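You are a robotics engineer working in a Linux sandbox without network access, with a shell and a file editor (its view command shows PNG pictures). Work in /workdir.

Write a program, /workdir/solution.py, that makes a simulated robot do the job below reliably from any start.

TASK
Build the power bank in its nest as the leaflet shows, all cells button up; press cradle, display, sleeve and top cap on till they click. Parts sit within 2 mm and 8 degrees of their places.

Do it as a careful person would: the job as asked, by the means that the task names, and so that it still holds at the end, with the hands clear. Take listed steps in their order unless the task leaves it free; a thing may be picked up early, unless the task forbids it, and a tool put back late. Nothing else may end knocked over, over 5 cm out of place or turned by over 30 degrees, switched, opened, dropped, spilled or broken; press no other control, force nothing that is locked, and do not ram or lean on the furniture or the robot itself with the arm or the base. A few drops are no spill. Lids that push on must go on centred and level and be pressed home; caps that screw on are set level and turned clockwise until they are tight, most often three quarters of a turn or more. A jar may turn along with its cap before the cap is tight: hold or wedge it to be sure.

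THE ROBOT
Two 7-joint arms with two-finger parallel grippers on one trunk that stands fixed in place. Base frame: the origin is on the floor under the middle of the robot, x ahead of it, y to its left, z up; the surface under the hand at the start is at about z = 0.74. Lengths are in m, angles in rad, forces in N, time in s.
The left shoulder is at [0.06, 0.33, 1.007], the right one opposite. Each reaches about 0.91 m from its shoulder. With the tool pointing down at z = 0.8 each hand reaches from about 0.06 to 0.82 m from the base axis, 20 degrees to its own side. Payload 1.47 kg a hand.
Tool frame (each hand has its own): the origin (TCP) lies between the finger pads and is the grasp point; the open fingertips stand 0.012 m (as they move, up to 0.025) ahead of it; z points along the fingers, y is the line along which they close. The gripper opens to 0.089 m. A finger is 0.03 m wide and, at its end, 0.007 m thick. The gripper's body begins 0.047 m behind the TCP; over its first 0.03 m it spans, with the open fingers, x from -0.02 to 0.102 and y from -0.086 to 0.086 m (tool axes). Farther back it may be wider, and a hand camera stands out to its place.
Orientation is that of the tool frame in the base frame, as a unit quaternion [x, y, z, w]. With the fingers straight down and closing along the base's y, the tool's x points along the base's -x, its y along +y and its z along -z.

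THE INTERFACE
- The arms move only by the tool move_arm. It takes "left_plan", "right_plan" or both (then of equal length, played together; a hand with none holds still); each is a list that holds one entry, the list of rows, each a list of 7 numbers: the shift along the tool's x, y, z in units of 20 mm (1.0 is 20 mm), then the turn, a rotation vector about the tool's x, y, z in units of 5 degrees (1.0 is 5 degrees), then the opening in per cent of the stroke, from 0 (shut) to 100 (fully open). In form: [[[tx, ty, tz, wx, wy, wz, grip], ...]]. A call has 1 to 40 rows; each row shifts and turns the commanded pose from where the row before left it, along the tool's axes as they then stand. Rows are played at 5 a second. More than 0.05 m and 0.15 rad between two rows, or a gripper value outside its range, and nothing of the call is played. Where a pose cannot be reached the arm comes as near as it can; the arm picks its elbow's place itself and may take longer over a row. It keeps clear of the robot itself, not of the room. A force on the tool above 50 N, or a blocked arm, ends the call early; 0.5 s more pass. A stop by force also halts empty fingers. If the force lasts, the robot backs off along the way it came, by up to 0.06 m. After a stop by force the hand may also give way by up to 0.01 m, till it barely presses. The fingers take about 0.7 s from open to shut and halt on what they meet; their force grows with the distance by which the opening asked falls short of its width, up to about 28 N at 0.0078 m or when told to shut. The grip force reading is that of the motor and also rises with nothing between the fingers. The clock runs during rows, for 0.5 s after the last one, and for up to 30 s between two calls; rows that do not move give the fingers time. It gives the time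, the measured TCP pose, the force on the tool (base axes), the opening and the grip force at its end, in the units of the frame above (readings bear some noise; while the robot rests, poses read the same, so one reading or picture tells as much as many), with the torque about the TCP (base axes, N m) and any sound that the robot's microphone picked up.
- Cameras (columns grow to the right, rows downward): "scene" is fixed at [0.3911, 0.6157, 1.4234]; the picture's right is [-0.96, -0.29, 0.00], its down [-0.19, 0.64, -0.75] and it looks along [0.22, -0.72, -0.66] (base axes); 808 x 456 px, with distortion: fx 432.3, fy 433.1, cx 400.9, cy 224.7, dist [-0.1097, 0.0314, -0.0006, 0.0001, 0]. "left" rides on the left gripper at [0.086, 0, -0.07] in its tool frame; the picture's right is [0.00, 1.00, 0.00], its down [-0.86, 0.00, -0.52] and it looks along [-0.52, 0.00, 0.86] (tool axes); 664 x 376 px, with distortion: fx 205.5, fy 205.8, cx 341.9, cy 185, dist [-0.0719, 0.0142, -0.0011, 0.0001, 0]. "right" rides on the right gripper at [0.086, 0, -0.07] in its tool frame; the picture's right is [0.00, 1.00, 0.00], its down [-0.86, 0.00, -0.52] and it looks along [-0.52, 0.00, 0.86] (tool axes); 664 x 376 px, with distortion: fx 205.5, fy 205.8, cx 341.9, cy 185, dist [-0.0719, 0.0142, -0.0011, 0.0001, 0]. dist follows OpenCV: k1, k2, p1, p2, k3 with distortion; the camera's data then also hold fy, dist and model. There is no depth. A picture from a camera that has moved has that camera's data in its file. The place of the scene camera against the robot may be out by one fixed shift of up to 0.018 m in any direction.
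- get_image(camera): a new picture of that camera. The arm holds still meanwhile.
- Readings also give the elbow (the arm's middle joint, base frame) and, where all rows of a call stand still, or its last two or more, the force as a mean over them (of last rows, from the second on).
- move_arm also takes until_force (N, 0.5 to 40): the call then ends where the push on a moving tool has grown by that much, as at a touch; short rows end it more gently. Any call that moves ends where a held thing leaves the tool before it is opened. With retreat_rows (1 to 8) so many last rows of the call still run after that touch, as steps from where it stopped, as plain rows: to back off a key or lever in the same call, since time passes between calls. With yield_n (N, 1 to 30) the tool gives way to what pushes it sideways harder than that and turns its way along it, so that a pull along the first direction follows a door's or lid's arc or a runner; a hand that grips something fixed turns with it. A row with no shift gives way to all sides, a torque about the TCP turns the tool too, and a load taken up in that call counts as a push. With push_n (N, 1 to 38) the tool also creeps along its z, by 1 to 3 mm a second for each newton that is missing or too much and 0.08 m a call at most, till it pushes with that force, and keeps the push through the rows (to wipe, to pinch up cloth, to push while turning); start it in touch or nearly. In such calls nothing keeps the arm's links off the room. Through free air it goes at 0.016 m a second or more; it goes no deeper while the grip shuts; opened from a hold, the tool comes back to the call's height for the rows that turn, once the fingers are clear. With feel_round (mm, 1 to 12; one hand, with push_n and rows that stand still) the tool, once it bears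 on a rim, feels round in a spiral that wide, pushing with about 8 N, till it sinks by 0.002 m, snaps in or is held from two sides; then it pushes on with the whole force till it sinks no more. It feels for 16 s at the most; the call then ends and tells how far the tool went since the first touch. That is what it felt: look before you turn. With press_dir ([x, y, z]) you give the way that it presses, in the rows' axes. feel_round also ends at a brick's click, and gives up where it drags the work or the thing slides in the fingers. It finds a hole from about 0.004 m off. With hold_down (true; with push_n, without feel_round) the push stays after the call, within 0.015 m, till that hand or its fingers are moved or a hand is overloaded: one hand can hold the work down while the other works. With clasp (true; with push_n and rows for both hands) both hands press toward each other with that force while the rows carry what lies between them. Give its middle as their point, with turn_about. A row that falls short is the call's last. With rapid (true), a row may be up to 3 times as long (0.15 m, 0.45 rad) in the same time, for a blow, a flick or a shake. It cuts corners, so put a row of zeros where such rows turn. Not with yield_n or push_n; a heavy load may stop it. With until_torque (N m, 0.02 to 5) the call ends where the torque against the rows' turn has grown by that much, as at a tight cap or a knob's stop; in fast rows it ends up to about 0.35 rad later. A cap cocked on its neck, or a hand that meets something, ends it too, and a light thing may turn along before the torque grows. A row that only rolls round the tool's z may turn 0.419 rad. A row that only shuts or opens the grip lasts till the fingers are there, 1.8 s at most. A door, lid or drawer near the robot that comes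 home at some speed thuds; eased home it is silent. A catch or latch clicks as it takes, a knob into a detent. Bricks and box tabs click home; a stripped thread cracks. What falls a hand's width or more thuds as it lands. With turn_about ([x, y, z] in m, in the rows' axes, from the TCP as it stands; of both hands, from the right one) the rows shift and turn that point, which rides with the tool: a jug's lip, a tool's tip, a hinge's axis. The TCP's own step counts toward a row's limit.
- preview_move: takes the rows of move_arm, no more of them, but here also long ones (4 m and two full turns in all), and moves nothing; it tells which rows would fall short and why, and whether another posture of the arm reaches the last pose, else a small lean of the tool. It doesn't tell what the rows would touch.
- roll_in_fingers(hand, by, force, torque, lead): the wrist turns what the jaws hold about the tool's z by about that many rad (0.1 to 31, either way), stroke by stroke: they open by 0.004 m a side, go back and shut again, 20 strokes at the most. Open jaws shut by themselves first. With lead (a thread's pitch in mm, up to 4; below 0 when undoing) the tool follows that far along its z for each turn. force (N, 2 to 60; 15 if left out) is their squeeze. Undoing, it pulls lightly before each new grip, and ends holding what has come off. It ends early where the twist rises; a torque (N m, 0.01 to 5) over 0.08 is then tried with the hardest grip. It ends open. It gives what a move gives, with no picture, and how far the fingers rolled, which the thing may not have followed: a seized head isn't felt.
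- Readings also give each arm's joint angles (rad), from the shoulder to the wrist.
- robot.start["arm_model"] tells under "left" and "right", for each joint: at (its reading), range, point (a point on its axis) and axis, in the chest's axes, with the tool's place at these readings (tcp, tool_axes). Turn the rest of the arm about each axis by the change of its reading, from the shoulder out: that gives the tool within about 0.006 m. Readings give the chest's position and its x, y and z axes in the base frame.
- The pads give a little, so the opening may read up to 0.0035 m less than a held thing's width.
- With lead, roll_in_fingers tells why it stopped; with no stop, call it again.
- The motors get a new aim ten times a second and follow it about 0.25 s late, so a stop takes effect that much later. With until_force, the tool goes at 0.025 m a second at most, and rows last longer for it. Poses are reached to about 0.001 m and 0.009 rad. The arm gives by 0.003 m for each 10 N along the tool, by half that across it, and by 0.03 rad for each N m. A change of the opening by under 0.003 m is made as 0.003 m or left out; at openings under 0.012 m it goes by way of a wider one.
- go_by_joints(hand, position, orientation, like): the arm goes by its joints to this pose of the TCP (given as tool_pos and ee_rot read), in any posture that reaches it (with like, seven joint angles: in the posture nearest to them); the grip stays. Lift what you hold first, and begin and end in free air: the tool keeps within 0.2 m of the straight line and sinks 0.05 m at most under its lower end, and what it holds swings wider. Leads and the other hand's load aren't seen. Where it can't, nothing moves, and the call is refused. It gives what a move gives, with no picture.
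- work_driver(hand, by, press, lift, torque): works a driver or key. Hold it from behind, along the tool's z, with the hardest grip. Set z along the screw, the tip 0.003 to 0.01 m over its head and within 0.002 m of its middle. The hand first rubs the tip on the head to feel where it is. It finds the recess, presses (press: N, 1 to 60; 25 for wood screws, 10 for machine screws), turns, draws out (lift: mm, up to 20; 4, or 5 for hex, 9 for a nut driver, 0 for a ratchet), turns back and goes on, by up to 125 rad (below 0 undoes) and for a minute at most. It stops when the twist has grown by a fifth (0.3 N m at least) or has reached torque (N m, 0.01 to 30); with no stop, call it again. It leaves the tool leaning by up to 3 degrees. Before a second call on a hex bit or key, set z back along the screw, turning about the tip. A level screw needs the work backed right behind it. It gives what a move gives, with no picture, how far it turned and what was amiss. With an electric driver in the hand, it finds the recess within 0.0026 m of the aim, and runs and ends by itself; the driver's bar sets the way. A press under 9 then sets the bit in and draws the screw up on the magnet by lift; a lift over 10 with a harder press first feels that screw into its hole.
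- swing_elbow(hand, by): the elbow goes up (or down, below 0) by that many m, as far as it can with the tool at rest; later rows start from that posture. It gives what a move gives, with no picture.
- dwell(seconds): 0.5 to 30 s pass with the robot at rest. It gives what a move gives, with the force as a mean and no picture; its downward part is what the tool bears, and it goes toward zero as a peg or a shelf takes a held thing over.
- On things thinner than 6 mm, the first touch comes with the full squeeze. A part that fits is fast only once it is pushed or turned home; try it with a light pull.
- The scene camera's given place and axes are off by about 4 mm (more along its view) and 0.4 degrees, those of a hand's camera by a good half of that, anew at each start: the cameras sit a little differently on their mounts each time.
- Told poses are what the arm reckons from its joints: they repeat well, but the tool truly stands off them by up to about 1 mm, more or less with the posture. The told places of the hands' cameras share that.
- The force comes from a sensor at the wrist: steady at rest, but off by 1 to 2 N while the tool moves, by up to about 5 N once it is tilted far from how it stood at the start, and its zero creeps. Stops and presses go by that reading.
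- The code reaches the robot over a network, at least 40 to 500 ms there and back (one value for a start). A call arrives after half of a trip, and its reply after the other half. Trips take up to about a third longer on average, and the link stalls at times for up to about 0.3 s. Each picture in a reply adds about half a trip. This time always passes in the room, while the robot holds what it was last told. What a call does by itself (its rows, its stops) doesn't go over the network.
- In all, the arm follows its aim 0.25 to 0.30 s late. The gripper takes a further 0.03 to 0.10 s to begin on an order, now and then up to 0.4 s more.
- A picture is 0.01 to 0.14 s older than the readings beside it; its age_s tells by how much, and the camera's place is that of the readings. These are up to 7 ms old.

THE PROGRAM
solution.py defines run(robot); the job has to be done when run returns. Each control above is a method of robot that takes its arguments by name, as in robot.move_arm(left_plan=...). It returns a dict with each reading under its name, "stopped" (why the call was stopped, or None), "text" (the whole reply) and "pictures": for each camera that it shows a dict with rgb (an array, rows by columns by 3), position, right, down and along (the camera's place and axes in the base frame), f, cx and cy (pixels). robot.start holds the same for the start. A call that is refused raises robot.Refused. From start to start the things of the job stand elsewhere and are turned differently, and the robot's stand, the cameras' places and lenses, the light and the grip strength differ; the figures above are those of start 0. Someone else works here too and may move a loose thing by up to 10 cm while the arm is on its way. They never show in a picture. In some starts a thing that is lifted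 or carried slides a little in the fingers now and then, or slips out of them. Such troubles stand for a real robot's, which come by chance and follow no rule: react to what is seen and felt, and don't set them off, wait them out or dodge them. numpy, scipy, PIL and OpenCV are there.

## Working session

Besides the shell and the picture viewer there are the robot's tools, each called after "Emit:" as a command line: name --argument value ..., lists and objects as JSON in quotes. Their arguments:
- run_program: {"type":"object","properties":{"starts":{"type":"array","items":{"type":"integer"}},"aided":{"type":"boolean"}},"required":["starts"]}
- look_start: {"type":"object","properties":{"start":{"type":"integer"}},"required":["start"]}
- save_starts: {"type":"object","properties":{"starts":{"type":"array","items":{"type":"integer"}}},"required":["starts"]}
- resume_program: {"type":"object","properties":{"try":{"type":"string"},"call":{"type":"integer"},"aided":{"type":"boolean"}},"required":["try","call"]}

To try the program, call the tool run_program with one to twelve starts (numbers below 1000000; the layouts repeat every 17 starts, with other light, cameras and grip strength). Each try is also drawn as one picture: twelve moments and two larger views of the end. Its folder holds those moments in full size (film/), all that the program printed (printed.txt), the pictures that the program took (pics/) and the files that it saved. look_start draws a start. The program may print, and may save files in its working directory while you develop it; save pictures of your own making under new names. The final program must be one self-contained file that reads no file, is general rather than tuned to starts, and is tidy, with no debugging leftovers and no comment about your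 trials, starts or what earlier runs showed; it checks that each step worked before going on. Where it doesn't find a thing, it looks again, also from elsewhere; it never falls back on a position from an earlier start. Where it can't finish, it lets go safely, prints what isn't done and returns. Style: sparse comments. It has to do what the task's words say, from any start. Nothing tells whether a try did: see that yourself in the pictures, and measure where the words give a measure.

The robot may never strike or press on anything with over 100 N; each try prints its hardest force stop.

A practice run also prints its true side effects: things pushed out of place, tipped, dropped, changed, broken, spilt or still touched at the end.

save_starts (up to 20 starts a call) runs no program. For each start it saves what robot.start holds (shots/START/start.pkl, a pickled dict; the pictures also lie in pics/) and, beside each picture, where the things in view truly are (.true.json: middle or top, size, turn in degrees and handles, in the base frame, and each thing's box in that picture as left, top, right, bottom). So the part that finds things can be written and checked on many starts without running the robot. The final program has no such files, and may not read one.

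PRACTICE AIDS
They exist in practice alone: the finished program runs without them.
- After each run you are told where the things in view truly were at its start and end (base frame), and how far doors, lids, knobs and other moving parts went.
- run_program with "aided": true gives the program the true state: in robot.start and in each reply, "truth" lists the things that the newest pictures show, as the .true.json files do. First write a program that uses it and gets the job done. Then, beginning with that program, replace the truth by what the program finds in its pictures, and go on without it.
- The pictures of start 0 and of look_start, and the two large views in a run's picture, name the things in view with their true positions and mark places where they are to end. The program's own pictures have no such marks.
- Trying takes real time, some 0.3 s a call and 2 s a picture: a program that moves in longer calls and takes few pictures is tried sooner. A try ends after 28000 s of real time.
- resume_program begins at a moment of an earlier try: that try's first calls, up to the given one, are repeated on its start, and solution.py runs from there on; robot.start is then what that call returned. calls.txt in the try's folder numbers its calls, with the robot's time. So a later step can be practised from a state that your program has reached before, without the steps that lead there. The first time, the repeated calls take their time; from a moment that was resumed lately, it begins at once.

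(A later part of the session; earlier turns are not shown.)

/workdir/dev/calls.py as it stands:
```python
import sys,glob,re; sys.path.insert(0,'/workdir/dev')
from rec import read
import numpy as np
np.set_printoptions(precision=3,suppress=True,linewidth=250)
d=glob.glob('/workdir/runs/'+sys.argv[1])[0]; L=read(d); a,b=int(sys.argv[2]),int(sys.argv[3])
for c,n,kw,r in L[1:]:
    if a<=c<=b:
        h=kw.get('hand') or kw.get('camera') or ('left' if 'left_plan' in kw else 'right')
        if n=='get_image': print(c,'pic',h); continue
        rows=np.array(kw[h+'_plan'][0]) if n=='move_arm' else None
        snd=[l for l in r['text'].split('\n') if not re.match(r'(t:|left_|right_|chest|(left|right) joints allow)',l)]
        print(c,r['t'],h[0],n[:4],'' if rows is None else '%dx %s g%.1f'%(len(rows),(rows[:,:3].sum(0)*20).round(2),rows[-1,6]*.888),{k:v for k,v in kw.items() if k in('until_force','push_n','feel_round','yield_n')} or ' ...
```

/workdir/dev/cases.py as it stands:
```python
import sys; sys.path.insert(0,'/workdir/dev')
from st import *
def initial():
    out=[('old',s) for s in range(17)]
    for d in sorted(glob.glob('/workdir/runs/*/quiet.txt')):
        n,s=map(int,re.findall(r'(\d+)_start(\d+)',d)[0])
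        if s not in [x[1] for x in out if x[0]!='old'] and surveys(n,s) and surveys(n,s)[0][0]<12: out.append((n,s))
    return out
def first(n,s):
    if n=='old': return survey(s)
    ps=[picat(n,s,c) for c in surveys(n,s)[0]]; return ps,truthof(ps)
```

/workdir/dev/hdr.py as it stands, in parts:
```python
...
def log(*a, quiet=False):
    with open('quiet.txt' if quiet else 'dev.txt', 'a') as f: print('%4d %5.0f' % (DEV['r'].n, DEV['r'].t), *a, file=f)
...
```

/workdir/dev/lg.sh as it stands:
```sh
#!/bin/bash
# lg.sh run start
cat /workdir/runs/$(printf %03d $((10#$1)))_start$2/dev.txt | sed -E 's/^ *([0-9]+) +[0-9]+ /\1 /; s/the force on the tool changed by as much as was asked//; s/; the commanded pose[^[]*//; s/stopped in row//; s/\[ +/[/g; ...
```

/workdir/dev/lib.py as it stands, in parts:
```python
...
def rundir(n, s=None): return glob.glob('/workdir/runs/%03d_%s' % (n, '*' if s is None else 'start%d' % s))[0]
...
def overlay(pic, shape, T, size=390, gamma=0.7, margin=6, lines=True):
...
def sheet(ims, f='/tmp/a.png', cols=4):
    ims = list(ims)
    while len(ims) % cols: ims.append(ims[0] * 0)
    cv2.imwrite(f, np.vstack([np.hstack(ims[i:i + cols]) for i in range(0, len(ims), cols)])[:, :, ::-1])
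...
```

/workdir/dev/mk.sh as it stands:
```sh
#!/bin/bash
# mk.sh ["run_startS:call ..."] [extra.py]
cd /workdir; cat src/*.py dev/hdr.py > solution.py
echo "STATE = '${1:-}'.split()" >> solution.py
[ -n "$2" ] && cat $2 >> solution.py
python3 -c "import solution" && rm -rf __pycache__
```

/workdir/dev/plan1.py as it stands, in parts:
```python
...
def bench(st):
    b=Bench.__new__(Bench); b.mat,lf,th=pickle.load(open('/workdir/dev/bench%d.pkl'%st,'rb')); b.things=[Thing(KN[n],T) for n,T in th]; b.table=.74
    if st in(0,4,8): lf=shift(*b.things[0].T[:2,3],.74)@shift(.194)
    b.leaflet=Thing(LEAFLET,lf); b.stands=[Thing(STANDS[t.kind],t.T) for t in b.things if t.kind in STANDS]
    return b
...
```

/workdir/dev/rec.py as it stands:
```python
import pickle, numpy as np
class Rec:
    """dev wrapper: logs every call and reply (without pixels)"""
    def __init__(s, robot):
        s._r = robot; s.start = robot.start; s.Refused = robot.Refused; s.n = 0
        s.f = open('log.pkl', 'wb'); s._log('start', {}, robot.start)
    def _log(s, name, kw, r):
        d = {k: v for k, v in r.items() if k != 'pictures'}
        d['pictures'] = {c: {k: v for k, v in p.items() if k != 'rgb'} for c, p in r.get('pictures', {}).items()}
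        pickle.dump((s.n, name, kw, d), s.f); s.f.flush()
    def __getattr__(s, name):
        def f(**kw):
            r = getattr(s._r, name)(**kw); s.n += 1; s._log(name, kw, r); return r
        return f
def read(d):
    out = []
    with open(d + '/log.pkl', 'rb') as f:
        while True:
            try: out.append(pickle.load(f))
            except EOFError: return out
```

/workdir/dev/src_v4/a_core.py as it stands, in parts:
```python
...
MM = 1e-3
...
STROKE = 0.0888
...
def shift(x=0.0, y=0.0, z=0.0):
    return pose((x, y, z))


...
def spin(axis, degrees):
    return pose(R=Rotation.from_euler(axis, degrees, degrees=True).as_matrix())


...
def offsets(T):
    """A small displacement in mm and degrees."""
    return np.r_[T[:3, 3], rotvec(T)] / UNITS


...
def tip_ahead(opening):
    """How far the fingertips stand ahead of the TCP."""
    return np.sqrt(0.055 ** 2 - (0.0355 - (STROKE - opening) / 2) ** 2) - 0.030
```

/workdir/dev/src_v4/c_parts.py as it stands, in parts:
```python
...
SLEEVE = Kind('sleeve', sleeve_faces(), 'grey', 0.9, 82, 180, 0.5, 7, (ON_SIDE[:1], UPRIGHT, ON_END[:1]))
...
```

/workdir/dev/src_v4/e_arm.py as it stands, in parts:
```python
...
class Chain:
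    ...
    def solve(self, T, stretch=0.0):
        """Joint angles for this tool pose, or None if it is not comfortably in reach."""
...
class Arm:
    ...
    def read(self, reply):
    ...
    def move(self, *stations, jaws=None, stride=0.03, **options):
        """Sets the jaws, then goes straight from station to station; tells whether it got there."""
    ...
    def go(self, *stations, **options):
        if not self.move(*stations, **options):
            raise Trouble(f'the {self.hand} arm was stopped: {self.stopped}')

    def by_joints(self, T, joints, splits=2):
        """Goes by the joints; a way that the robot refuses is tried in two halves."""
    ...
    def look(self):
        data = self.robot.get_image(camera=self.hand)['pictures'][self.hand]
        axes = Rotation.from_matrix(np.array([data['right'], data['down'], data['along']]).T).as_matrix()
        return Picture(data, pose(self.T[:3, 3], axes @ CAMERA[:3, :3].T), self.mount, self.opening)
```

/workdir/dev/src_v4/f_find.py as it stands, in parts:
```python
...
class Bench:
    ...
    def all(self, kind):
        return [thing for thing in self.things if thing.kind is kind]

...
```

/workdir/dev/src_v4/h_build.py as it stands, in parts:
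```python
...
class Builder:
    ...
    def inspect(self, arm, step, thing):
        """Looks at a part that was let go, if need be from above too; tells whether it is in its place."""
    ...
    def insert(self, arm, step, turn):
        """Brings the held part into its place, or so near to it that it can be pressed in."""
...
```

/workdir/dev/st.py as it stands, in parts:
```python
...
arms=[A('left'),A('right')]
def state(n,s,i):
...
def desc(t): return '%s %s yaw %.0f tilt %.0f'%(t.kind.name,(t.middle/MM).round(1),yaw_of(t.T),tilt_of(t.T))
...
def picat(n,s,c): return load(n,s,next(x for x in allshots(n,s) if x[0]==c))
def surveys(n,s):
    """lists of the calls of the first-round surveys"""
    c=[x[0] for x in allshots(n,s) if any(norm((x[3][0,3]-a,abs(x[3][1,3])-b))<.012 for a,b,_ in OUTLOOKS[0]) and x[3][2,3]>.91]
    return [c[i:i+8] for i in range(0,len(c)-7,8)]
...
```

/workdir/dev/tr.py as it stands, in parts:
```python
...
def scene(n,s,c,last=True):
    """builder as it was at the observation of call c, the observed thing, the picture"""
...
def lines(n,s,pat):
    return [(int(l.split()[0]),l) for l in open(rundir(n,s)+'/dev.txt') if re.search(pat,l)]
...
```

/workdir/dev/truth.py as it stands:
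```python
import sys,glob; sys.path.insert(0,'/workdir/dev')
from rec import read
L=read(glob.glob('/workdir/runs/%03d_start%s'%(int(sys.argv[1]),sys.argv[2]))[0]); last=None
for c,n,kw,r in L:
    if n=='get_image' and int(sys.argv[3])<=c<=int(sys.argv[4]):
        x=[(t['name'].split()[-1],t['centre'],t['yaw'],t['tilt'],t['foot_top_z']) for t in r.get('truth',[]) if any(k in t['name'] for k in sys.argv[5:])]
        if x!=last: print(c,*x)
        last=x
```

```bash
cd /workdir; grep "found contact bar" runs/025_start26/quiet.txt | sed -E 's/ +/ /g' | head -24; echo; grep "found contact bar" runs/025_start23/quiet.txt | sed -E 's/ +/ /g' | awk '$1>=298' | head -10; python3 dev/truth.py 25 23 329 331 "contact bar"; cat dev/det3.py dev/det2.py
```

```text
 28 30 found contact bar 1.27 0.83 [529.23 220.14 757.8 ] 0
 28 30 found contact bar 1.24 0.82 [484.52 220.22 757.8 ] 0
 292 441 found contact bar 0.9 0.01 [540.68 213.53 854.96] 0
 292 441 found contact bar 0.9 0.83 [485.21 220.46 757.99] 0
 292 441 found contact bar 0.78 0.81 [531.14 219.72 764.01] 0
 329 498 found contact bar 0.9 0.82 [485.41 220.3 757.99] 0
 329 498 found contact bar 0.9 0.82 [531.1 219.55 764.23] 0
 369 554 found contact bar 0.9 0.83 [485.1 220.42 757.99] 0
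 369 554 found contact bar 0.9 0.82 [530.97 219.64 764.15] 0
 406 606 found contact bar 0.9 0.82 [485.23 220.35 757.99] 0
 406 606 found contact bar 0.9 0.82 [531.09 219.6 764.09] 0
 446 660 found contact bar 0.9 0.84 [485.28 220.31 757.99] 0
 446 660 found contact bar 0.9 0.82 [531.09 219.56 764.04] 0
 484 715 found contact bar 0.9 0.84 [485.11 220.23 757.99] 0
 484 715 found contact bar 0.9 0.82 [530.96 219.4 763.89] 0
 524 768 found contact bar 0.9 0.85 [485.32 220.31 757.99] 0
 524 768 found contact bar 0.9 0.82 [531.13 219.53 763.95] 0

 324 502 found contact bar 0.9 0.17 [586.26 127.23 873.75] 1
 324 502 found contact bar 0.9 0.82 [484.28 320.19 757.95] 0
 324 502 found contact bar 0.55 0.48 [572.48 160.65 757.95] 0
 361 559 found contact bar 0.9 0.76 [484.07 320.43 757.95] 0
 361 559 found contact bar 0.9 0.46 [572.77 160.61 757.95] 0
 361 559 found contact bar 0.6 0.46 [572.62 160.81 757.95] 0
 393 604 found contact bar 0.9 0.82 [484.74 320.51 757.95] 0
 393 604 found contact bar 0.9 0.47 [572.67 161.13 757.95] 0
 393 604 found contact bar 0.91 0.47 [572.6 161.16 757.95] 0
 428 652 found contact bar 0.9 0.81 [484.44 320.2 757.95] 0
329 ('bar', [0.485, 0.32, 0.758], -90.0, 0, [0.754, 0.762]) ('bar', [0.571, 0.16, 0.75], 95.0, 137, [0.741, 0.758])
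import pickle,numpy as np
R=[r for i in (0,1) for v in pickle.load(open('/tmp/det%d.pkl'%i,'rb')).values() for r in v]
for k in sorted({r[0] for r in R}):
    T=np.array([r[1:3] for r in R if r[0]==k and r[3]],float); F=np.array([r[1:3] for r in R if r[0]==k and not r[3]],float)
    if len(T): print(k,len(T),'score',np.percentile(T[:,0],[0,10,50]).round(2),'closure',np.percentile(T[:,1],[0,10,50]).round(),'| false',len(F),F[np.argsort(-F[:,0])[:3]].round(2).tolist() if len(F) else '')
import sys; sys.path.insert(0,'/workdir/dev')
from cases import *
def check(b,tr):
    bad=[]
    for t in tr:
        k=NM.get(t['name']); c=b.all(k) if k else []
        if not c: continue
        th=min(c,key=lambda x:norm(x.middle-t['centre'])); d=(th.middle-t['centre'])/MM; dy=wrap(yaw_of(th.T)-t['yaw'],k.period) if k.period and t['tilt']<45 else 0; dt=tilt_of(th.T)-t['tilt']
        if norm(d)>3.5 or abs(dy)>4 or abs(dt)>6: bad.append('   OFF %s %s %s yaw %.1f tilt %.1f(%d)'%(k.name,t['centre'],d.round(1),dy,dt,t['tilt']))
    return bad
if __name__=='__main__':
  part,of=int(sys.argv[1]),int(sys.argv[2]); out={}
  for n,s in initial()[part::of]:
    ps,tr=first(n,s); t0=time.time(); b=Bench(ps); rec=[]
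    ex=b.examine
    def examine(kind,*a,**k):
        m=ex(kind,*a,**k); mid=apply(m.T,kind.shape.middle)
        rec.append((kind.name,m.score,np.percentile(np.concatenate([r['outline'] for r in m.results]),20) if m.results else 0,any(NM.get(t['name']) is kind and norm(mid-t['centre'])<.007 for t in tr))); return m
    b.examine=examine
    b.search_all(ps)
    print('==',n,s,'%.0fs'%(time.time()-t0),'MISSING',[k.name for k in b.missing()],*check(b,tr),sep=' ',flush=True); out[n,s]=rec
  pickle.dump(out,open('/tmp/det%d.pkl'%part,'wb'))
```

```bash
cd /workdir; for s in 18 33 28 24 19; do echo "== $s"; W=125 dev/lg.sh 25 $s | awk '/STEP 16/{p=1} /STEP 17/{p=0} p' | grep -vE "STEP|found|push|in hand|track|last look" | uniq -f1 | head -38; done
```

```text
== 18
406 grasp right STAGE 4.3 [0. 22.86 41.] 0 82
411 sight sleeve 0.57 [0.16 -0.45 0.17 0. -0.06 -0.] [505.32 -217.59 768.82] 90.0 1
415 gripped 81.6 [-0.06 -0.11 -0.37] [-0.6 -0.3 1.]
422 set down [0.04 -0.3 -0.71] [-0.3 -0.2 1.]
423 grasp right STAGE 43.4 [42.9 8.34 95.99] 45 2
429 sight sleeve 0.59 [-0.59 -0.06 0.57 0. -0.56 0.] [577.88 -256.55 769.21] 90.0 2
436 gripped 1.6 [0.53 -0.48 -0.31] [0.3 -1.1 0.2]
443 set down [-0.12 -0.28 -0.04] [0.2 0.3 1.1]
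444 grasp right direct 1.0 [-0. 0. 85.05] 0 47
447 sight sleeve 0.49 [-0.24 0.6 -0.09 0. 0. -0.3] [497.03 -227.33 786.98] 0.0 1
451 gripped 46.8 [-0.27 0.27 -0.38] [-0.1 -0.5 1.1]
459 lower [0.43 -0.24 78.31] [0. -0.1 0.1]
460 FEEL [-1.47 0.06 28.21] [-0.1 -0.7 1.3] ): it sank and bears again, or is held fro
461 lower [0.2 0.3 28.21] [0.2 -0.2 0.8]
462 FEEL [0.4 -0.4 -0.09] [0.5 -0.6 0.8] ): it sank and bears again, or is held fro
484 DEEP 46.8 [-1.1 -0.1 0.9]
491 set down [0.37 -0.28 -0.11] [0. 0.1 0.8]
492 grasp right STAGE 12.8 [-6.3 0. -2.21] 45 47
497 sight sleeve 0.71 [0.97 -0.4 0.5 0. 0. 0.05] [548.07 -266.47 786.57] 180.0 2
504 gripped 46.8 [-0.63 -0.18 -0.11] [-0.4 0.2 1.1]
506 TROUBLE the sleeve slipped out of the fingers
532 TROUBLE the sleeve cannot be taken hold of
690 END cpu 201
== 33
442 grasp right STAGE 4.6 [0. 22.86 41.] 0 82
449 sight sleeve 0.7 [-1.92 -2.19 -0.08 0.12 0.33 0.65] [542.53 -244.62 767.04] 90.1 2
453 gripped 81.6 [-0.09 0.27 0.09] [-0.1 0.3 0.]
460 set down [-0.11 0.04 0.69] [0. 0.2 -0.2]
461 grasp left STAGE 44.7 [-42.9 8.34 95.99] 45 2
467 TROUBLE the left arm was stopped: a pose is out of reach
493 grasp left STAGE 44.7 [-42.9 8.34 95.99] 45 2
500 sight sleeve 0.77 [1.88 -0.06 -0.05 -0. 0.22 -0.] [607.39 -210.56 769.26] 90.0 2
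504 gripped 1.7 [0.45 0.23 0.73] [0.5 0.1 -0.5]
510 >>> heard: thud
510 TROUBLE the sleeve slipped out of the fingers
537 missing ['sleeve']
569 TROUBLE the sleeve cannot be taken hold of
701 END cpu 217
== 28
380 grasp left STAGE 42.7 [42.9 5.69 93.34] 45 2
386 sight sleeve 0.66 [-0.67 -0.62 0.63 0.36 -0.27 1.12] [444.87 -30.59 768.67] 90.4 2
390 gripped 1.6 [0.54 -0.1 0.57] [0.6 0.3 0.]
397 set down [-1.23 0.35 -1.16] [1.1 -0.2 0.8]
398 grasp left direct 0.9 [-0. 0. 85.05] 0 47
401 sight sleeve 0.44 [1.5 1.8 -0.05 -0. -0. 0.72] [598.63 113.24 787.3] 0.0 1
404 gripped 57.6 [-0.2 0.35 -17.98] [0.5 0. 1.]
405 TROUBLE the sleeve was missed
432 grasp left direct 0.9 [-0. 0. 85.05] 0 47
437 sight sleeve 0.73 [0.03 0.53 -0.44 -0. -0. 0.27] [592.69 106.91 786.91] 0.0 1
441 gripped 46.7 [-0.27 0.13 0.22] [0.9 0.3 0.6]
449 lower [-0.36 0.38 -0.23] [0.3 0. 0.8]
471 DEEP 46.7 [-0.1 -0.3 0.1]
478 set down [0.3 0.5 -0.07] [0.6 -0.4 0.9]
479 grasp right STAGE 13.1 [5.05 0. -2.25] 45 47
486 sight sleeve 0.71 [-0.7 -1.15 0.6 -0. -0. -0.27] [586.85 111.49 786.75] 180.0 2
487 TROUBLE the right arm was stopped: a pose is out of reach
513 grasp right STAGE 13.1 [5.05 0. -2.25] 45 47
520 sight sleeve 0.71 [0.2 0.14 0.37 0. -0. -0.04] [586.91 111.41 786.98] 180.0 2
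521 TROUBLE the right arm was stopped: a pose is out of reach
547 grasp right STAGE 13.1 [5.05 0. -2.25] 45 47
554 sight sleeve 0.72 [0.03 0.1 0.46 -0. 0. -0.14] [586.92 111.22 786.89] 180.0 2
555 TROUBLE the right arm was stopped: a pose is out of reach
581 grasp right STAGE 13.1 [5.05 0. -2.25] 45 47
588 sight sleeve 0.71 [0.33 0.02 0.45 -0. -0. 0.06] [586.82 111.48 786.9] 180.0 2
589 TROUBLE the right arm was stopped: a pose is out of reach
615 grasp right STAGE 13.1 [5.05 0. -2.25] 45 47
622 sight sleeve 0.71 [0.37 -0.07 0.37 -0. 0. 0.12] [586.78 111.37 786.98] 180.0 2
623 TROUBLE the right arm was stopped: a pose is out of reach
649 grasp right STAGE 13.1 [5.05 0. -2.25] 45 47
656 sight sleeve 0.73 [0.1 -0.13 0.47 -0. -0. 0.1] [586.98 111.27 786.88] 180.0 2
657 TROUBLE the right arm was stopped: a pose is out of reach
683 grasp right STAGE 13.1 [5.05 0. -2.25] 45 47
690 sight sleeve 0.68 [0.34 0.11 0.47 0. -0. 0.02] [586.75 111.49 786.88] 180.0 2
691 TROUBLE the right arm was stopped: a pose is out of reach
693 END cpu 137
== 24
350 grasp right STAGE 42.7 [42.9 5.69 93.34] 45 2
357 sight sleeve 0.7 [-0.4 -0.7 -0.25 0.43 -0.78 0.8] [409.78 -5.44 764.53] 89.8 2
361 gripped 2.1 [0.52 -0.71 0.04] [0.5 0.4 2.2]
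368 set down [0.22 -0.45 -0.52] [0.5 -0.1 0.4]
369 grasp right direct 0.9 [-0. 0. 85.05] 0 47
372 sight sleeve 0.56 [-0.26 1.02 -0.04 0. -0. -0.28] [547.44 -219.85 785.14] 0.0 1
379 gripped 46.7 [-0.23 -0.49 -0.56] [0.9 0.2 0.1]
387 lower [0.24 -0.03 67.59] [0.6 0.1 0.2]
388 FEEL [-0.66 -0.03 0.79] [0.1 -2.1 4.9] 
408 DEEP 47.1 [1. 0.2 2.7]
415 set down [0.51 -0.33 -0.21] [0.4 0.1 0.2]
416 grasp right STAGE 42.4 [42.9 -8.59 -11.44] 45 2
422 sight sleeve 0.68 [1.7 -0.61 -0.24 -0. 0. -0.34] [557.71 -158.08 785.43] 180.0 2
429 gripped 1.6 [-0.39 -0.23 -0.42] [0.3 0.7 -0.3]
436 set down [0.61 0.51 0.27] [0.6 -0.2 0.4]
437 grasp left STAGE 42.8 [42.9 -8.34 95.99] 45 2
444 sight sleeve 0.67 [-38.67 -0.15 38.05 0. 89.15 -0.] [679.21 48.54 767.54] 90.0 2
444 grasp left STAGE 6.2 [-8. -27.26 41.] 0 82
448 sight sleeve 0.75 [-43.79 0.34 41.82 0. 90.15 -0.] [679.88 51.35 767.04] 90.0 1
448 grasp right STAGE 43.7 [-42.9 -8.34 95.99] 45 2
455 sight sleeve 0.7 [-38.88 -0.07 38.88 0. 89.93 0.] [677.73 53.38 767.45] 90.0 2
455 grasp left STAGE 6.1 [4. -27.26 41.] 0 82
460 sight sleeve 0.76 [0.36 -0.1 0.31 -0. 0.14 -0.] [677.41 53.84 767.48] 90.0 1
462 BOTH 0.56 [-3.22 0.43 1.6 3.22 -1.39 4.95]
466 gripped 87.6 [-0.25 -0.24 -0.62] [0.6 0.3 0.9]
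467 TROUBLE the sleeve was missed
494 grasp left STAGE 5.7 [-4. 27.36 41.] 3 82
501 sight sleeve 0.7 [-36.91 -5.93 40.33 -2.84 90.08 2.75] [679.61 51.08 767.] 89.7 2
501 grasp right STAGE 44.2 [42.9 8.34 95.99] 45 2
508 sight sleeve 0.7 [-43.91 0.11 38.54 -0. 90.12 -0.] [676.67 53.58 766.88] 90.0 2
508 grasp left STAGE 6.1 [4. 27.36 41.] 0 82
513 sight sleeve 0.76 [0.33 0.08 0.22 -0. -0.08 0.] [676.89 53.85 767.46] 90.0 1
515 BOTH 0.58 [-5.35 5.2 -1.33 3.75 1.52 -4.97]
519 gripped 88.1 [-0.38 0.2 -0.88] [1.1 0.1 0.8]
520 TROUBLE the sleeve was missed
547 grasp left STAGE 43.6 [-42.9 8.34 95.99] 45 2
554 sight sleeve 0.67 [-0.67 0.05 0.07 -0. 0.05 0.] [675.67 51.56 767.44] 90.0 2
558 gripped 1.6 [-0.55 0.43 0.1] [0.3 -0.6 0.7]
== 19
390 grasp right STAGE 44.0 [-42.9 8.34 95.99] 45 2
397 sight sleeve 0.72 [1.22 6.3 -1.07 4.52 -0.39 -0.38] [452.89 -213.68 771.83] 94.5 2
399 BOTH 0.69 [-1.08 -3.09 -0.63 0.3 0.27 -1.1]
405 gripped 0.0 [-0.91 -0.55 -0.66] [-0.1 -0.1 -0.5]
406 TROUBLE the sleeve was missed
433 grasp right STAGE 42.1 [42.9 5.69 93.34] 45 2
440 sight sleeve 0.76 [-0.82 -6.72 -3.17 -1.66 -0.11 3.16] [448.26 -226.72 763.22] 88.3 2
444 gripped 2.1 [1.46 -0.53 -1.03] [-0.4 -0.6 3.9]
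450 set down [0.1 -0.13 0.04] [-0.4 -0.5 -0.5]
451 grasp right direct 1.0 [-0. 0. 85.05] 0 47
454 sight sleeve 0.56 [0.13 0.32 -0.12 -0. 0. -0.28] [516.76 -257.7 786.44] 0.0 1
459 gripped 46.8 [0.4 0.24 -0.18] [-0.3 0. 0.2]
467 lower [0.96 -0.1 0.87] [-0.1 -0.3 0.3]
471 >>> heard: snap
```

```bash
cd /workdir; python3 dev/calls.py 025_start28 481 488 j | cut -c1-260; python3 dev/calls.py 025_start33 462 467 j | cut -c1-260; python3 - <<'E'
import sys; sys.path.insert(0,'/workdir/dev')
from tr import *
print(np.degrees(arms[0].chain.limits).round().T, np.degrees(arms[1].chain.limits).round().T)
for s,c in ((28,487),(33,467)):
    r=[x for x in read(rundir(25,s)) if x[0]==c][0][3]; print([l for l in r['text'].split('\n') if 'reach' in l])
for s,c in ((18,532),(33,569)):
    B=state(25,s,c); sl,=B.bench.all(SLEEVE); print(desc(sl), [desc(t) for t in B.bench.things if t not in B.stack and t is not sl])
E
python3 dev/truth.py 25 26 297 299 "contact bar"; python3 dev/truth.py 25 33 511 570 sleeve | head -3
```

```text
481 768.1 l move 1x [0. 0. 0.] g57.7  [330.5 329.6 999.8] [0.6, -0.2, 0.3] w57.6 [  1.2 -42.1  -0.8 147.   -0.6  74.9 -79.2] 
482 770.8 r go_b   [596.8 107.5 907. ] [0.5, 0.7, -0.1] w89.0 [ 51.4  43.8   0.4  73.4 -50.7  65.9 -74.7] 
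483 772.5 r move 3x [0. 0. 0.] g57.8  [596.8 107.2 907. ] [0.4, 0.5, -0.1] w57.9 [ 51.3  43.8   0.5  73.4 -50.7  65.9 -74.7] 
484 pic right
485 774.1 r move 3x [ 12.14   0.   -10.67] g57.8  [582.3 116.  905.9] [0.2, 0.5, 0.1] w57.9 [ 52.7  43.4   0.8  74.  -50.7  66.9 -73.5] 
486 pic right
487 776.4 r move 5x [52.89 -1.28  9.92] g57.8  [559.  127.8 906.4] [0.1, 0.5, -0.1] w57.9 [ 54.7  42.6   1.3  75.  -50.6  68.6 -71.6] right hand out of reach, approached as far as the arm can: row 2 (row 2: the arm would meet the other arm; sho
488 778.8 r go_b   [ 419.8 -300.1  920.2] [0.3, 0.1, 0.0] w57.9 [  5.1 -25.    0.1 152.1  -1.1  43.1   6. ] 
462 693.9 r go_b   [ 329.6 -330.   999.5] [-0.2, 0.5, -0.1] w88.7 [  1.3 -42.2  -1.  147.1  -0.7  75.  -79.4] 
463 694.7 r move 1x [0. 0. 0.] g88.8  [ 329.8 -329.8  999.6] [-0.2, 0.4, -0.4] w88.7 [  1.3 -42.1  -1.  147.   -0.7  75.  -79.3] 
464 699.1 l go_b   [ 452.7 -209.1  891.8] [0.3, -0.3, 0.0] w12.2 [ 62.8  32.4   1.   95.1 -60.2  47.6 104.5] 
465 700.2 l move 3x [0. 0. 0.] g12.8  [ 452.5 -209.1  891.8] [0.1, 0.0, -0.2] w12.2 [ 62.8  32.3   1.   95.1 -60.2  47.6 104.4] 
466 pic left
467 702.0 l move 6x [ 69.93 -42.9   69.93] g12.8  [ 481.6 -196.2  891.5] [0.1, -0.3, -0.4] w12.2 [ 60.1  32.7   0.1  94.9 -60.5  44.9 102.5] left hand out of reach, approached as far as the arm can: row 4 (row 4: the arm would meet the other arm; shor
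[[-175. -116. -175.   -3. -175.  -95. -175.]
 [ 175.  118.  175.  181.  175.  178.  175.]] [[-175. -116. -175.   -3. -175.  -95. -175.]
 [ 175.  118.  175.  181.  175.  178.  175.]]
['right hand out of reach, approached as far as the arm can: row 2 (row 2: the arm would meet the other arm; short by 0.004 m and 0.0 rad)']
['left hand out of reach, approached as far as the arm can: row 4 (row 4: the arm would meet the other arm; short by 0.022 m and 0.0 rad)']
sleeve [ 819.3 -133.3  763.3] yaw 90 tilt 90 ['nest [569.9  15.2 752.3] yaw -90 tilt 0', 'rack [ 673.3 -147.5  756.1] yaw 90 tilt 0', 'top cap [452.2 -99.6 752.6] yaw -135 tilt 0']
sleeve [864.  -89.6 781.1] yaw 90 tilt 0 ['nest [620.1  64.7 752.4] yaw -90 tilt 0', 'rack [723.1 -98.3 756.2] yaw 90 tilt 0', 'top cap [534.5  39.7 752.6] yaw 62 tilt 0']
297 ('bar', [0.485, 0.22, 0.758], -90.0, 0, [0.754, 0.762]) ('bar', [0.531, 0.219, 0.758], -91.0, 180, [0.754, 0.762])
514
```

```bash
cd /workdir; cat runs/025_start18/quiet.txt runs/025_start18/dev.txt | grep "found sleeve" | awk '$1==532' | sed -E 's/ +/ /g' | cut -d' ' -f6-; echo; cat runs/025_start33/quiet.txt runs/025_start33/dev.txt | grep "found sleeve" | awk '$1==537' | sed -E 's/ +/ /g' | cut -d' ' -f6-; python3 - <<'E'
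import sys; sys.path.insert(0,'/workdir/dev')
from tr import *
print([c for c in surveys(25,18) if c[-1]==532],[c for c in surveys(25,33) if c[-1]==537])
import inspect; print(inspect.getsource(overlay)); print(inspect.getsource(sheet))
E
```

```text
hard 0.9 0.22 [ 547.45 -268.29 913.65] 179
hard 0.38 0.14 [807.8 195.59 763.27] 90
hard 0.32 0.13 [ 488.45 -369.18 763.27] 90
hard 0.32 0.09 [ 679.41 -362.6 772.78] 90
hard 0.3 0.44 [ 819.33 -133.28 763.27] 90
hard 0.3 0.33 [807.87 -36.25 763.27] 90
hard 0.38 0.14 [462.31 -98.68 777.34] 7
hard 0.34 0.17 [ 778.15 -193.56 779.32] 5
hard 0.34 0.18 [ 500.11 -341.67 778.56] 5
hard 0.33 0.05 [762.54 285.98 777.9 ] 6
hard 0.32 0.1 [ 762.96 -256.38 773.24] 4
hard 0.41 0.17 [461.67 -92.36 781.16] 85
hard 0.37 0.19 [ 766.03 -195.61 783.72] 90
hard 0.35 0.06 [779.32 271.75 779.59] 87
hard 0.34 0.13 [ 763.8 -246.47 783.72] 90
hard 0.33 0.08 [761.39 237.87 784.88] 93

hard 0.9 0.16 [ 548.82 -156.36 814.24] 1
hard 0.35 0.05 [ 753.96 -323.39 763.32] 90
hard 0.3 0.07 [ 671.22 -321.29 763.32] 90
hard 0.25 0.01 [814.56 495.58 763.32] 90
hard 0.21 0.12 [828.97 325.67 767.03] 80
hard 0.21 0.03 [318.74 516.02 763.32] 90
hard 0.38 0.08 [801.44 329.82 781.34] 9
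hard 0.34 0.05 [ 691.45 -321.84 781.12] 0
hard 0.31 0.05 [ 734.78 -321.42 782.7 ] 3
hard 0.28 0.08 [ 800.93 -226.42 782.49] 8
hard 0.28 0.12 [ 791.77 -184.39 777.93] 11
hard 0.36 0.06 [ 682.07 -303.42 783.77] 90
hard 0.36 0.1 [800.22 333.05 785.87] 85
hard 0.31 0.04 [ 737.58 -321.41 783.77] 90
hard 0.31 0.18 [651.28 65. 789.77] 90
hard 0.29 0.12 [ 818.38 -169.63 786.4 ] 99
[[509, 512, 515, 518, 523, 526, 529, 532]] [[514, 517, 520, 523, 528, 531, 534, 537]]
def overlay(pic, shape, T, size=390, gamma=0.7, margin=6, lines=True):
    w = Window(pic, shape, T, 1.0, margin); z = size / max(w.width, w.height)
    w = Window(pic, shape, T, z, int(margin * z))
    im = (255 * (w.image.clip(0, 255) / 255) ** (gamma / GAMMA)).astype(np.uint8)
    idx, _ = rasterize(apply(w.view @ T, shape.quads), w.focal, w.cx - .5, w.cy - .5, w.width, w.height)
    g = np.r_[shape.group, -1][idx]; e = np.zeros(g.shape, bool); e[:, :-1] |= g[:, 1:] != g[:, :-1]; e[:-1] |= g[1:] != g[:-1]
    if lines: im[e] = 0.4 * im[e] + 0.6 * np.array([255, 0, 255])
    out = np.zeros((size, size, 3), np.uint8); im = im[:size, :size]; out[:im.shape[0], :im.shape[1]] = im
    return out

def sheet(ims, f='/tmp/a.png', cols=4):
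    ims = list(ims)
    while len(ims) % cols: ims.append(ims[0] * 0)
    cv2.imwrite(f, np.vstack([np.hstack(ims[i:i + cols]) for i in range(0, len(ims), cols)])[:, :, ::-1])
```

```bash
cd /workdir; python3 - <<'E'
import sys; sys.path.insert(0,'/workdir/dev')
from tr import *
ims=[]
for s,cs in ((18,(509,512,518)),(33,(528,534,537))):
    for c in cs: ims.append(cv2.resize(cv2.imread(picat(25,s,c).file)[:,:,::-1],(400,226),interpolation=cv2.INTER_AREA))
sheet(ims,cols=3)
E
```

```text
(no output)
```

View /tmp/a.png

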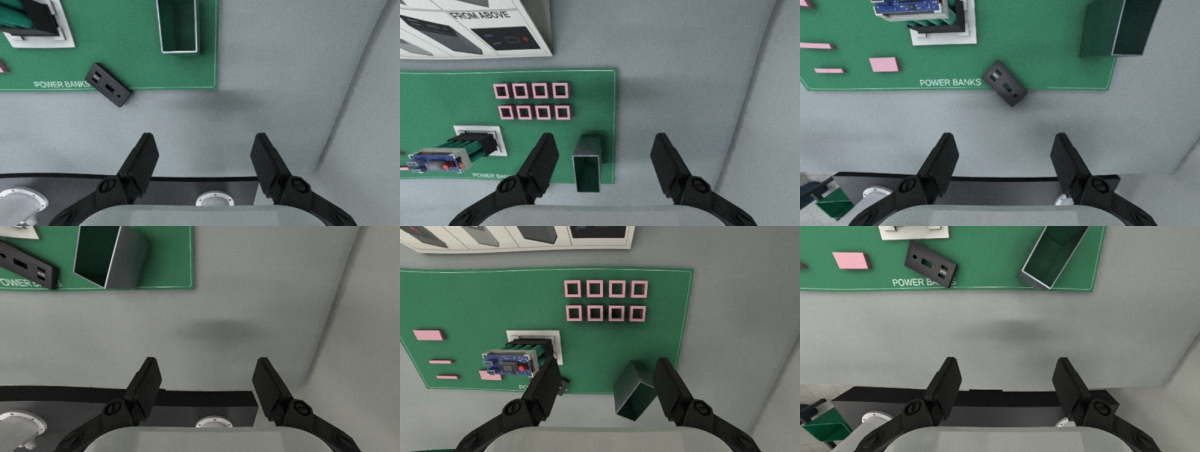

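```bash
cd /workdir; python3 - <<'E'
import sys; sys.path.insert(0,'/workdir/dev')
from st import *
# which facing poses are solvable
for a in arms:
  for x in (0.4,0.5):
   for z in (0.98,1.06):
    out=[]
    for roll in range(0,360,90):
        T=shift(x,0,z)@spin('x',90*a.side)@spin('z',roll); j=a.chain.solve(T)
        out.append((roll,None if j is None else np.degrees(j).round().astype(int).tolist()))
    print(a.hand,x,z,out)
E
cat > dev/exp5.py <<'E'
def build(self):
    L, R = self.arms; r = L.robot
    def face(a, y, roll): return shift(0.48, y, 1.02) @ spin('x', 90 * a.side) @ spin('z', roll)
    def to(a, T):
        j = a.chain.solve(T); log('to', a.hand, None if j is None else np.degrees(j).round()); a.by_joints(T, j); log('  at', offsets(inv(T) @ a.T), a.force)
    def probe(name, a, way):
        rows = [[0, 0, 0.002 / 0.02, 0, 0, 0, 100 * a.jaws / STROKE]] * int(way / 2)
        t = r.preview_move(**{a.hand + '_plan': [rows]})['text']; log(name, t[:330].replace('\n', ' | '))
    to(R, face(R, -0.12, 180)); to(L, face(L, 0.12, 180))
    R.go(face(R, -0.03, 180), jaws=0.047); L.go(face(L, 0.06, 180), jaws=0.047)
    log('tips gap', 90 - 2 * tip_ahead(0.047) / MM); probe('facing same roll', L, 80); L.look(); R.look()
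    L.move(jaws=0.058); probe('facing same roll 58', L, 80)
    L.go(shift(0.036) @ face(L, 0.06, 180)); probe('offset 36', L, 80)
    L.go(shift(0.045) @ face(L, 0.06, 180)); probe('offset 45', L, 80)
    R.move(jaws=0.078); L.go(face(L, 0.06, 180), face(L, 0.06, 90), jaws=0.049); probe('crossed 78/49', L, 80); L.look()
    L.move(jaws=0.013); probe('crossed 78/13', L, 80)
    R.move(jaws=0.024); L.move(jaws=0.02); log('tips gap', 90 - 2 * tip_ahead(0.022) / MM); probe('crossed 24/20', L, 80)
    R.move(jaws=0.078); L.move(face(L, 0.01, 90), jaws=0.049, stride=0.003, until_force=4); log('real', L.T[:3, 3], L.force, R.force, L.stopped); L.look(); R.look()
    r.get_image(camera='scene')
    L.go(face(L, 0.12, 90)); R.go(face(R, -0.12, 180))
    self.parked = set(self.arms)
Builder.build = build
E
dev/mk.sh "" dev/exp5.py
```

```text
left 0.4 0.98 [(0, [15, 3, 0, 146, 103, 82, -59]), (90, [15, 3, 0, 146, 103, 82, -149]), (180, [15, 3, 0, 146, 103, 82, 121]), (270, [15, 3, 0, 146, 103, 82, 31])]
left 0.4 1.06 [(0, [16, -9, 0, 145, 102, 79, -47]), (90, [16, -9, 0, 145, 102, 79, -137]), (180, [16, -9, 0, 145, 102, 79, 133]), (270, [16, -9, 0, 145, 102, 79, 43])]
left 0.5 0.98 [(0, [12, 17, 0, 126, 100, 83, -54]), (90, [12, 17, 0, 126, 100, 83, -144]), (180, [12, 17, 0, 126, 100, 83, 126]), (270, [12, 17, 0, 126, 100, 83, 36])]
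left 0.5 1.06 [(0, [12, 8, 0, 125, 98, 81, -44]), (90, [12, 8, 0, 125, 98, 81, -134]), (180, [12, 8, 0, 125, 98, 81, 136]), (270, [12, 8, 0, 125, 98, 81, 46])]
right 0.4 0.98 [(0, [15, 3, 0, 146, 103, 82, -59]), (90, [15, 3, 0, 146, 103, 82, 31]), (180, [15, 3, 0, 146, 103, 82, 121]), (270, [15, 3, 0, 146, 103, 82, -149])]
right 0.4 1.06 [(0, [16, -9, 0, 145, 102, 79, -47]), (90, [16, -9, 0, 145, 102, 79, 43]), (180, [16, -9, 0, 145, 102, 79, 133]), (270, [16, -9, 0, 145, 102, 79, -137])]
right 0.5 0.98 [(0, [12, 17, 0, 126, 100, 83, -54]), (90, [12, 17, 0, 126, 100, 83, 36]), (180, [12, 17, 0, 126, 100, 83, 126]), (270, [12, 17, 0, 126, 100, 83, -144])]
right 0.5 1.06 [(0, [12, 8, 0, 126, 98, 81, -44]), (90, [12, 8, 0, 126, 98, 81, 46]), (180, [12, 8, 0, 125, 98, 81, 136]), (270, [12, 8, 0, 126, 98, 81, -134])]
```

Emit:
run_program --starts '[0]' --aided true

```text
start 0: the program ran to its end; ended at 44 s after 19 calls; force stops 0; side effects: none; picture: runs/026_start0/film.png
truly, at the start (base frame, m): contact plate middle [0.545, 0.095, 0.755], turned -90.0 degrees; lithium cell middle [0.636, -0.116, 0.778], turned -35.0 degrees; lithium cell middle [0.765, -0.083, 0.778], turned 90.0 degrees; lithium cell middle [0.702, -0.06, 0.778], turned 75.0 degrees; lithium cell middle [0.727, -0.321, 0.778], turned -96.0 degrees; lithium cell middle [0.611, -0.195, 0.778], turned 100.0 degrees; lithium cell middle [0.675, -0.224, 0.778], turned -164.0 degrees; lithium cell middle [0.777, -0.048, 0.778], turned -34.0 degrees; lithium cell middle [0.688, -0.343, 0.778], turned 12.0 degrees; cell spacer middle [0.702, 0.056, 0.756], turned 105.0 degrees; contact bar middle [0.535, 0.22, 0.758], turned -90.0 degrees; contact bar middle [0.58,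 0.22, 0.758], turned -90.0 degrees; charging board middle [0.65, 0.22, 0.76], turned -90.0 degrees; power button cap middle [0.786, 0.185, 0.751], turned -137.0 degrees; cell cradle middle [0.62, 0.095, 0.76], turned -90.0 degrees; charge display middle [0.626, 0.318, 0.745], turned 22.0 degrees
truly, at the end (base frame, m): contact plate middle [0.545, 0.095, 0.755], turned -90.0 degrees; lithium cell middle [0.636, -0.116, 0.778], turned -35.0 degrees; lithium cell middle [0.765, -0.083, 0.778], turned 90.0 degrees; lithium cell middle [0.702, -0.06, 0.778], turned 75.0 degrees; lithium cell middle [0.727, -0.321, 0.778], turned -96.0 degrees; lithium cell middle [0.611, -0.195, 0.778], turned 100.0 degrees; lithium cell middle [0.675, -0.224, 0.778], turned -164.0 degrees; lithium cell middle [0.777, -0.048, 0.778], turned -34.0 degrees; lithium cell middle [0.688, -0.343, 0.778], turned 12.0 degrees; cell spacer middle [0.702, 0.056, 0.756], turned 105.0 degrees; contact bar middle [0.535, 0.22, 0.758], turned -90.0 degrees; contact bar middle [0.58, 0.22, 0.758], turned -90.0 degrees; charging board middle [0.65, 0.22, 0.76], turned -90.0 degrees; power button cap middle [0.786, 0.185, 0.751], turned -137.0 degrees; cell cradle middle [0.62, 0.095, 0.76], turned -90.0 degrees; charge display middle [0.626, 0.318, 0.745], turned 22.0 degrees
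stopped: Trouble('the left arm was stopped: a pose is out of reach')
not done: contact plate, cradle, cell, cell, cell, cell, cell, cell, cell, cell, spacer, contact bar, contact bar, charging board, display, button, sleeve, top cap
```

```bash
cd /workdir; W=400 dev/lg.sh 26 0 | head -24; python3 dev/calls.py 026_start0 1 19 | cut -c1-250
```

```text
0 to right [-6. 8. 0. 132. 86. 94. 130.]
1 at [-0.3 -0.3 0. -0.16 0.24 -0.08] [0.7 -0.9 3.1]
1 to left [-6. 8. 0. 132. 86. 94. 130.]
2 at [0.2 -0.3 0.2 0.16 -0.08 -0.24] [0.2 -0.2 0.5]
4 tips gap 43.94642863156376
5 facing same roll every row is in reach
9 facing same roll 58 every row is in reach
11 offset 36 every row is in reach
13 offset 45 every row is in reach
15 Traceback (most recent call last):
 File "solution.py", line 1715, in run
 action()
 ~~~~~~^^
 File "solution.py", line 1795, in build
 R.move(jaws=0.078); L.go(face(L, 0.06, 180), face(L, 0.06, 90), jaws=0.049); probe('crossed 78/49', L, 80); L.look()
 ~~~~^^^^^^^^^^^^^^^^^^^^^^^^^^^^^^^^^^^^^^^^^^^^^^^^^^^
 File "solution.py", line 709, in go
 raise Trouble(f'the {self.hand} arm was stopped: {self.stopped}')
<run_path>.Trouble: the left arm was stopped: a pose is out of reach

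19 END cpu 1
1 6.2 r go_b   [ 480.3 -120.  1019.7] [0.7, -0.9, 3.1] w88.8  
2 12.8 l go_b   [ 479.8  119.8 1020.3] [0.2, -0.2, 0.5] w88.8  
3 15.9 r move 5x [ 0.  0. 90.] g47.0  [ 479.8  -30.4 1020. ] [1.2, -1.3, 2.7] w46.8  
4 17.9 l move 4x [ 0.  0. 60.] g47.0  [ 479.6   60.1 1020.1] [0.0, -0.2, 0.3] w47.2  Traceback (most recent call last):
  File "/workdir/dev/calls.py", line 12, in <module>
    print(c,r['t'],h[0],n[:4],'' if rows is None else '%dx %s g%.1f'%(len(rows),(rows[:,:3].sum(0)*20).round(2),rows[-1,6]*.888),{k:v for k,v in kw.items() if k in('until_force','push_n','feel_round','yield_n')} or '',(np.array(r[h+'_tool_pos'])*1e3).round(1),r[h+'_contact_force'],'w%.1f'%(r[h+'_opening']*1e3),np.degrees(r[h+'_joint angles']).round(1) if len(sys.argv)>4 else '',' | '.join(snd)[:int(__import__('os').environ.get('W',110))])
            ~^^^^^
KeyError: 't'
```

```bash
cd /workdir; python3 - <<'E'
import sys; sys.path.insert(0,'/workdir/dev')
from tr import *
ims=[]
print(lines(25,24,' nest '), open(rundir(25,24)+'/quiet.txt').read().count('x'), [l for l in open(rundir(25,24)+'/quiet.txt') if 'calibrate' in l])
for c in (444,448,460,554):
    B,t,p,arm=scene(25,24,c); print(c,[ (x['centre'],x['yaw'],x['tilt']) for x in p.truth if 'sleeve' in x['name']], desc(t), t.T[:3,2].round(2))
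    ims.append(overlay(p,SLEEVE.shape,t.T,260,margin=14,lines=False)); ims.append(overlay(p,SLEEVE.shape,t.T,260,margin=14))
sheet(ims[::2]+ims[1::2])
E
```

```text
[(34, '  34    73 nest right [570.17  64.91 744.19] -90.02\n'), (42, '  42    87 nest left [570.26  65.42 746.12] -89.92\n')] 0 ['  28    33 calibrate left [-3.03 -0.92  0.29 -0.14  0.11  0.1 ]\n', '  28    33 calibrate right [ 3.67 -1.16 -4.29  0.14  0.1   0.06]\n', '  34    73 calibrate right [ 3.62 -1.14 -4.31  0.23  0.16  0.06]\n', '  42    87 calibrate left [-3.05 -0.92  0.29 -0.21  0.13  0.14]\n']
444 [] sleeve [679.2  48.5 767.5] yaw -89 tilt 90 [1.   0.01 0.  ]
448 [] sleeve [679.9  51.3 767. ] yaw -179 tilt 90 [ 0.01 -1.    0.  ]
460 [] sleeve [677.4  53.8 767.5] yaw 91 tilt 90 [-1.   -0.01 -0.  ]
554 [] sleeve [675.7  51.6 767.4] yaw -179 tilt 90 [-0.02  1.    0.  ]
```

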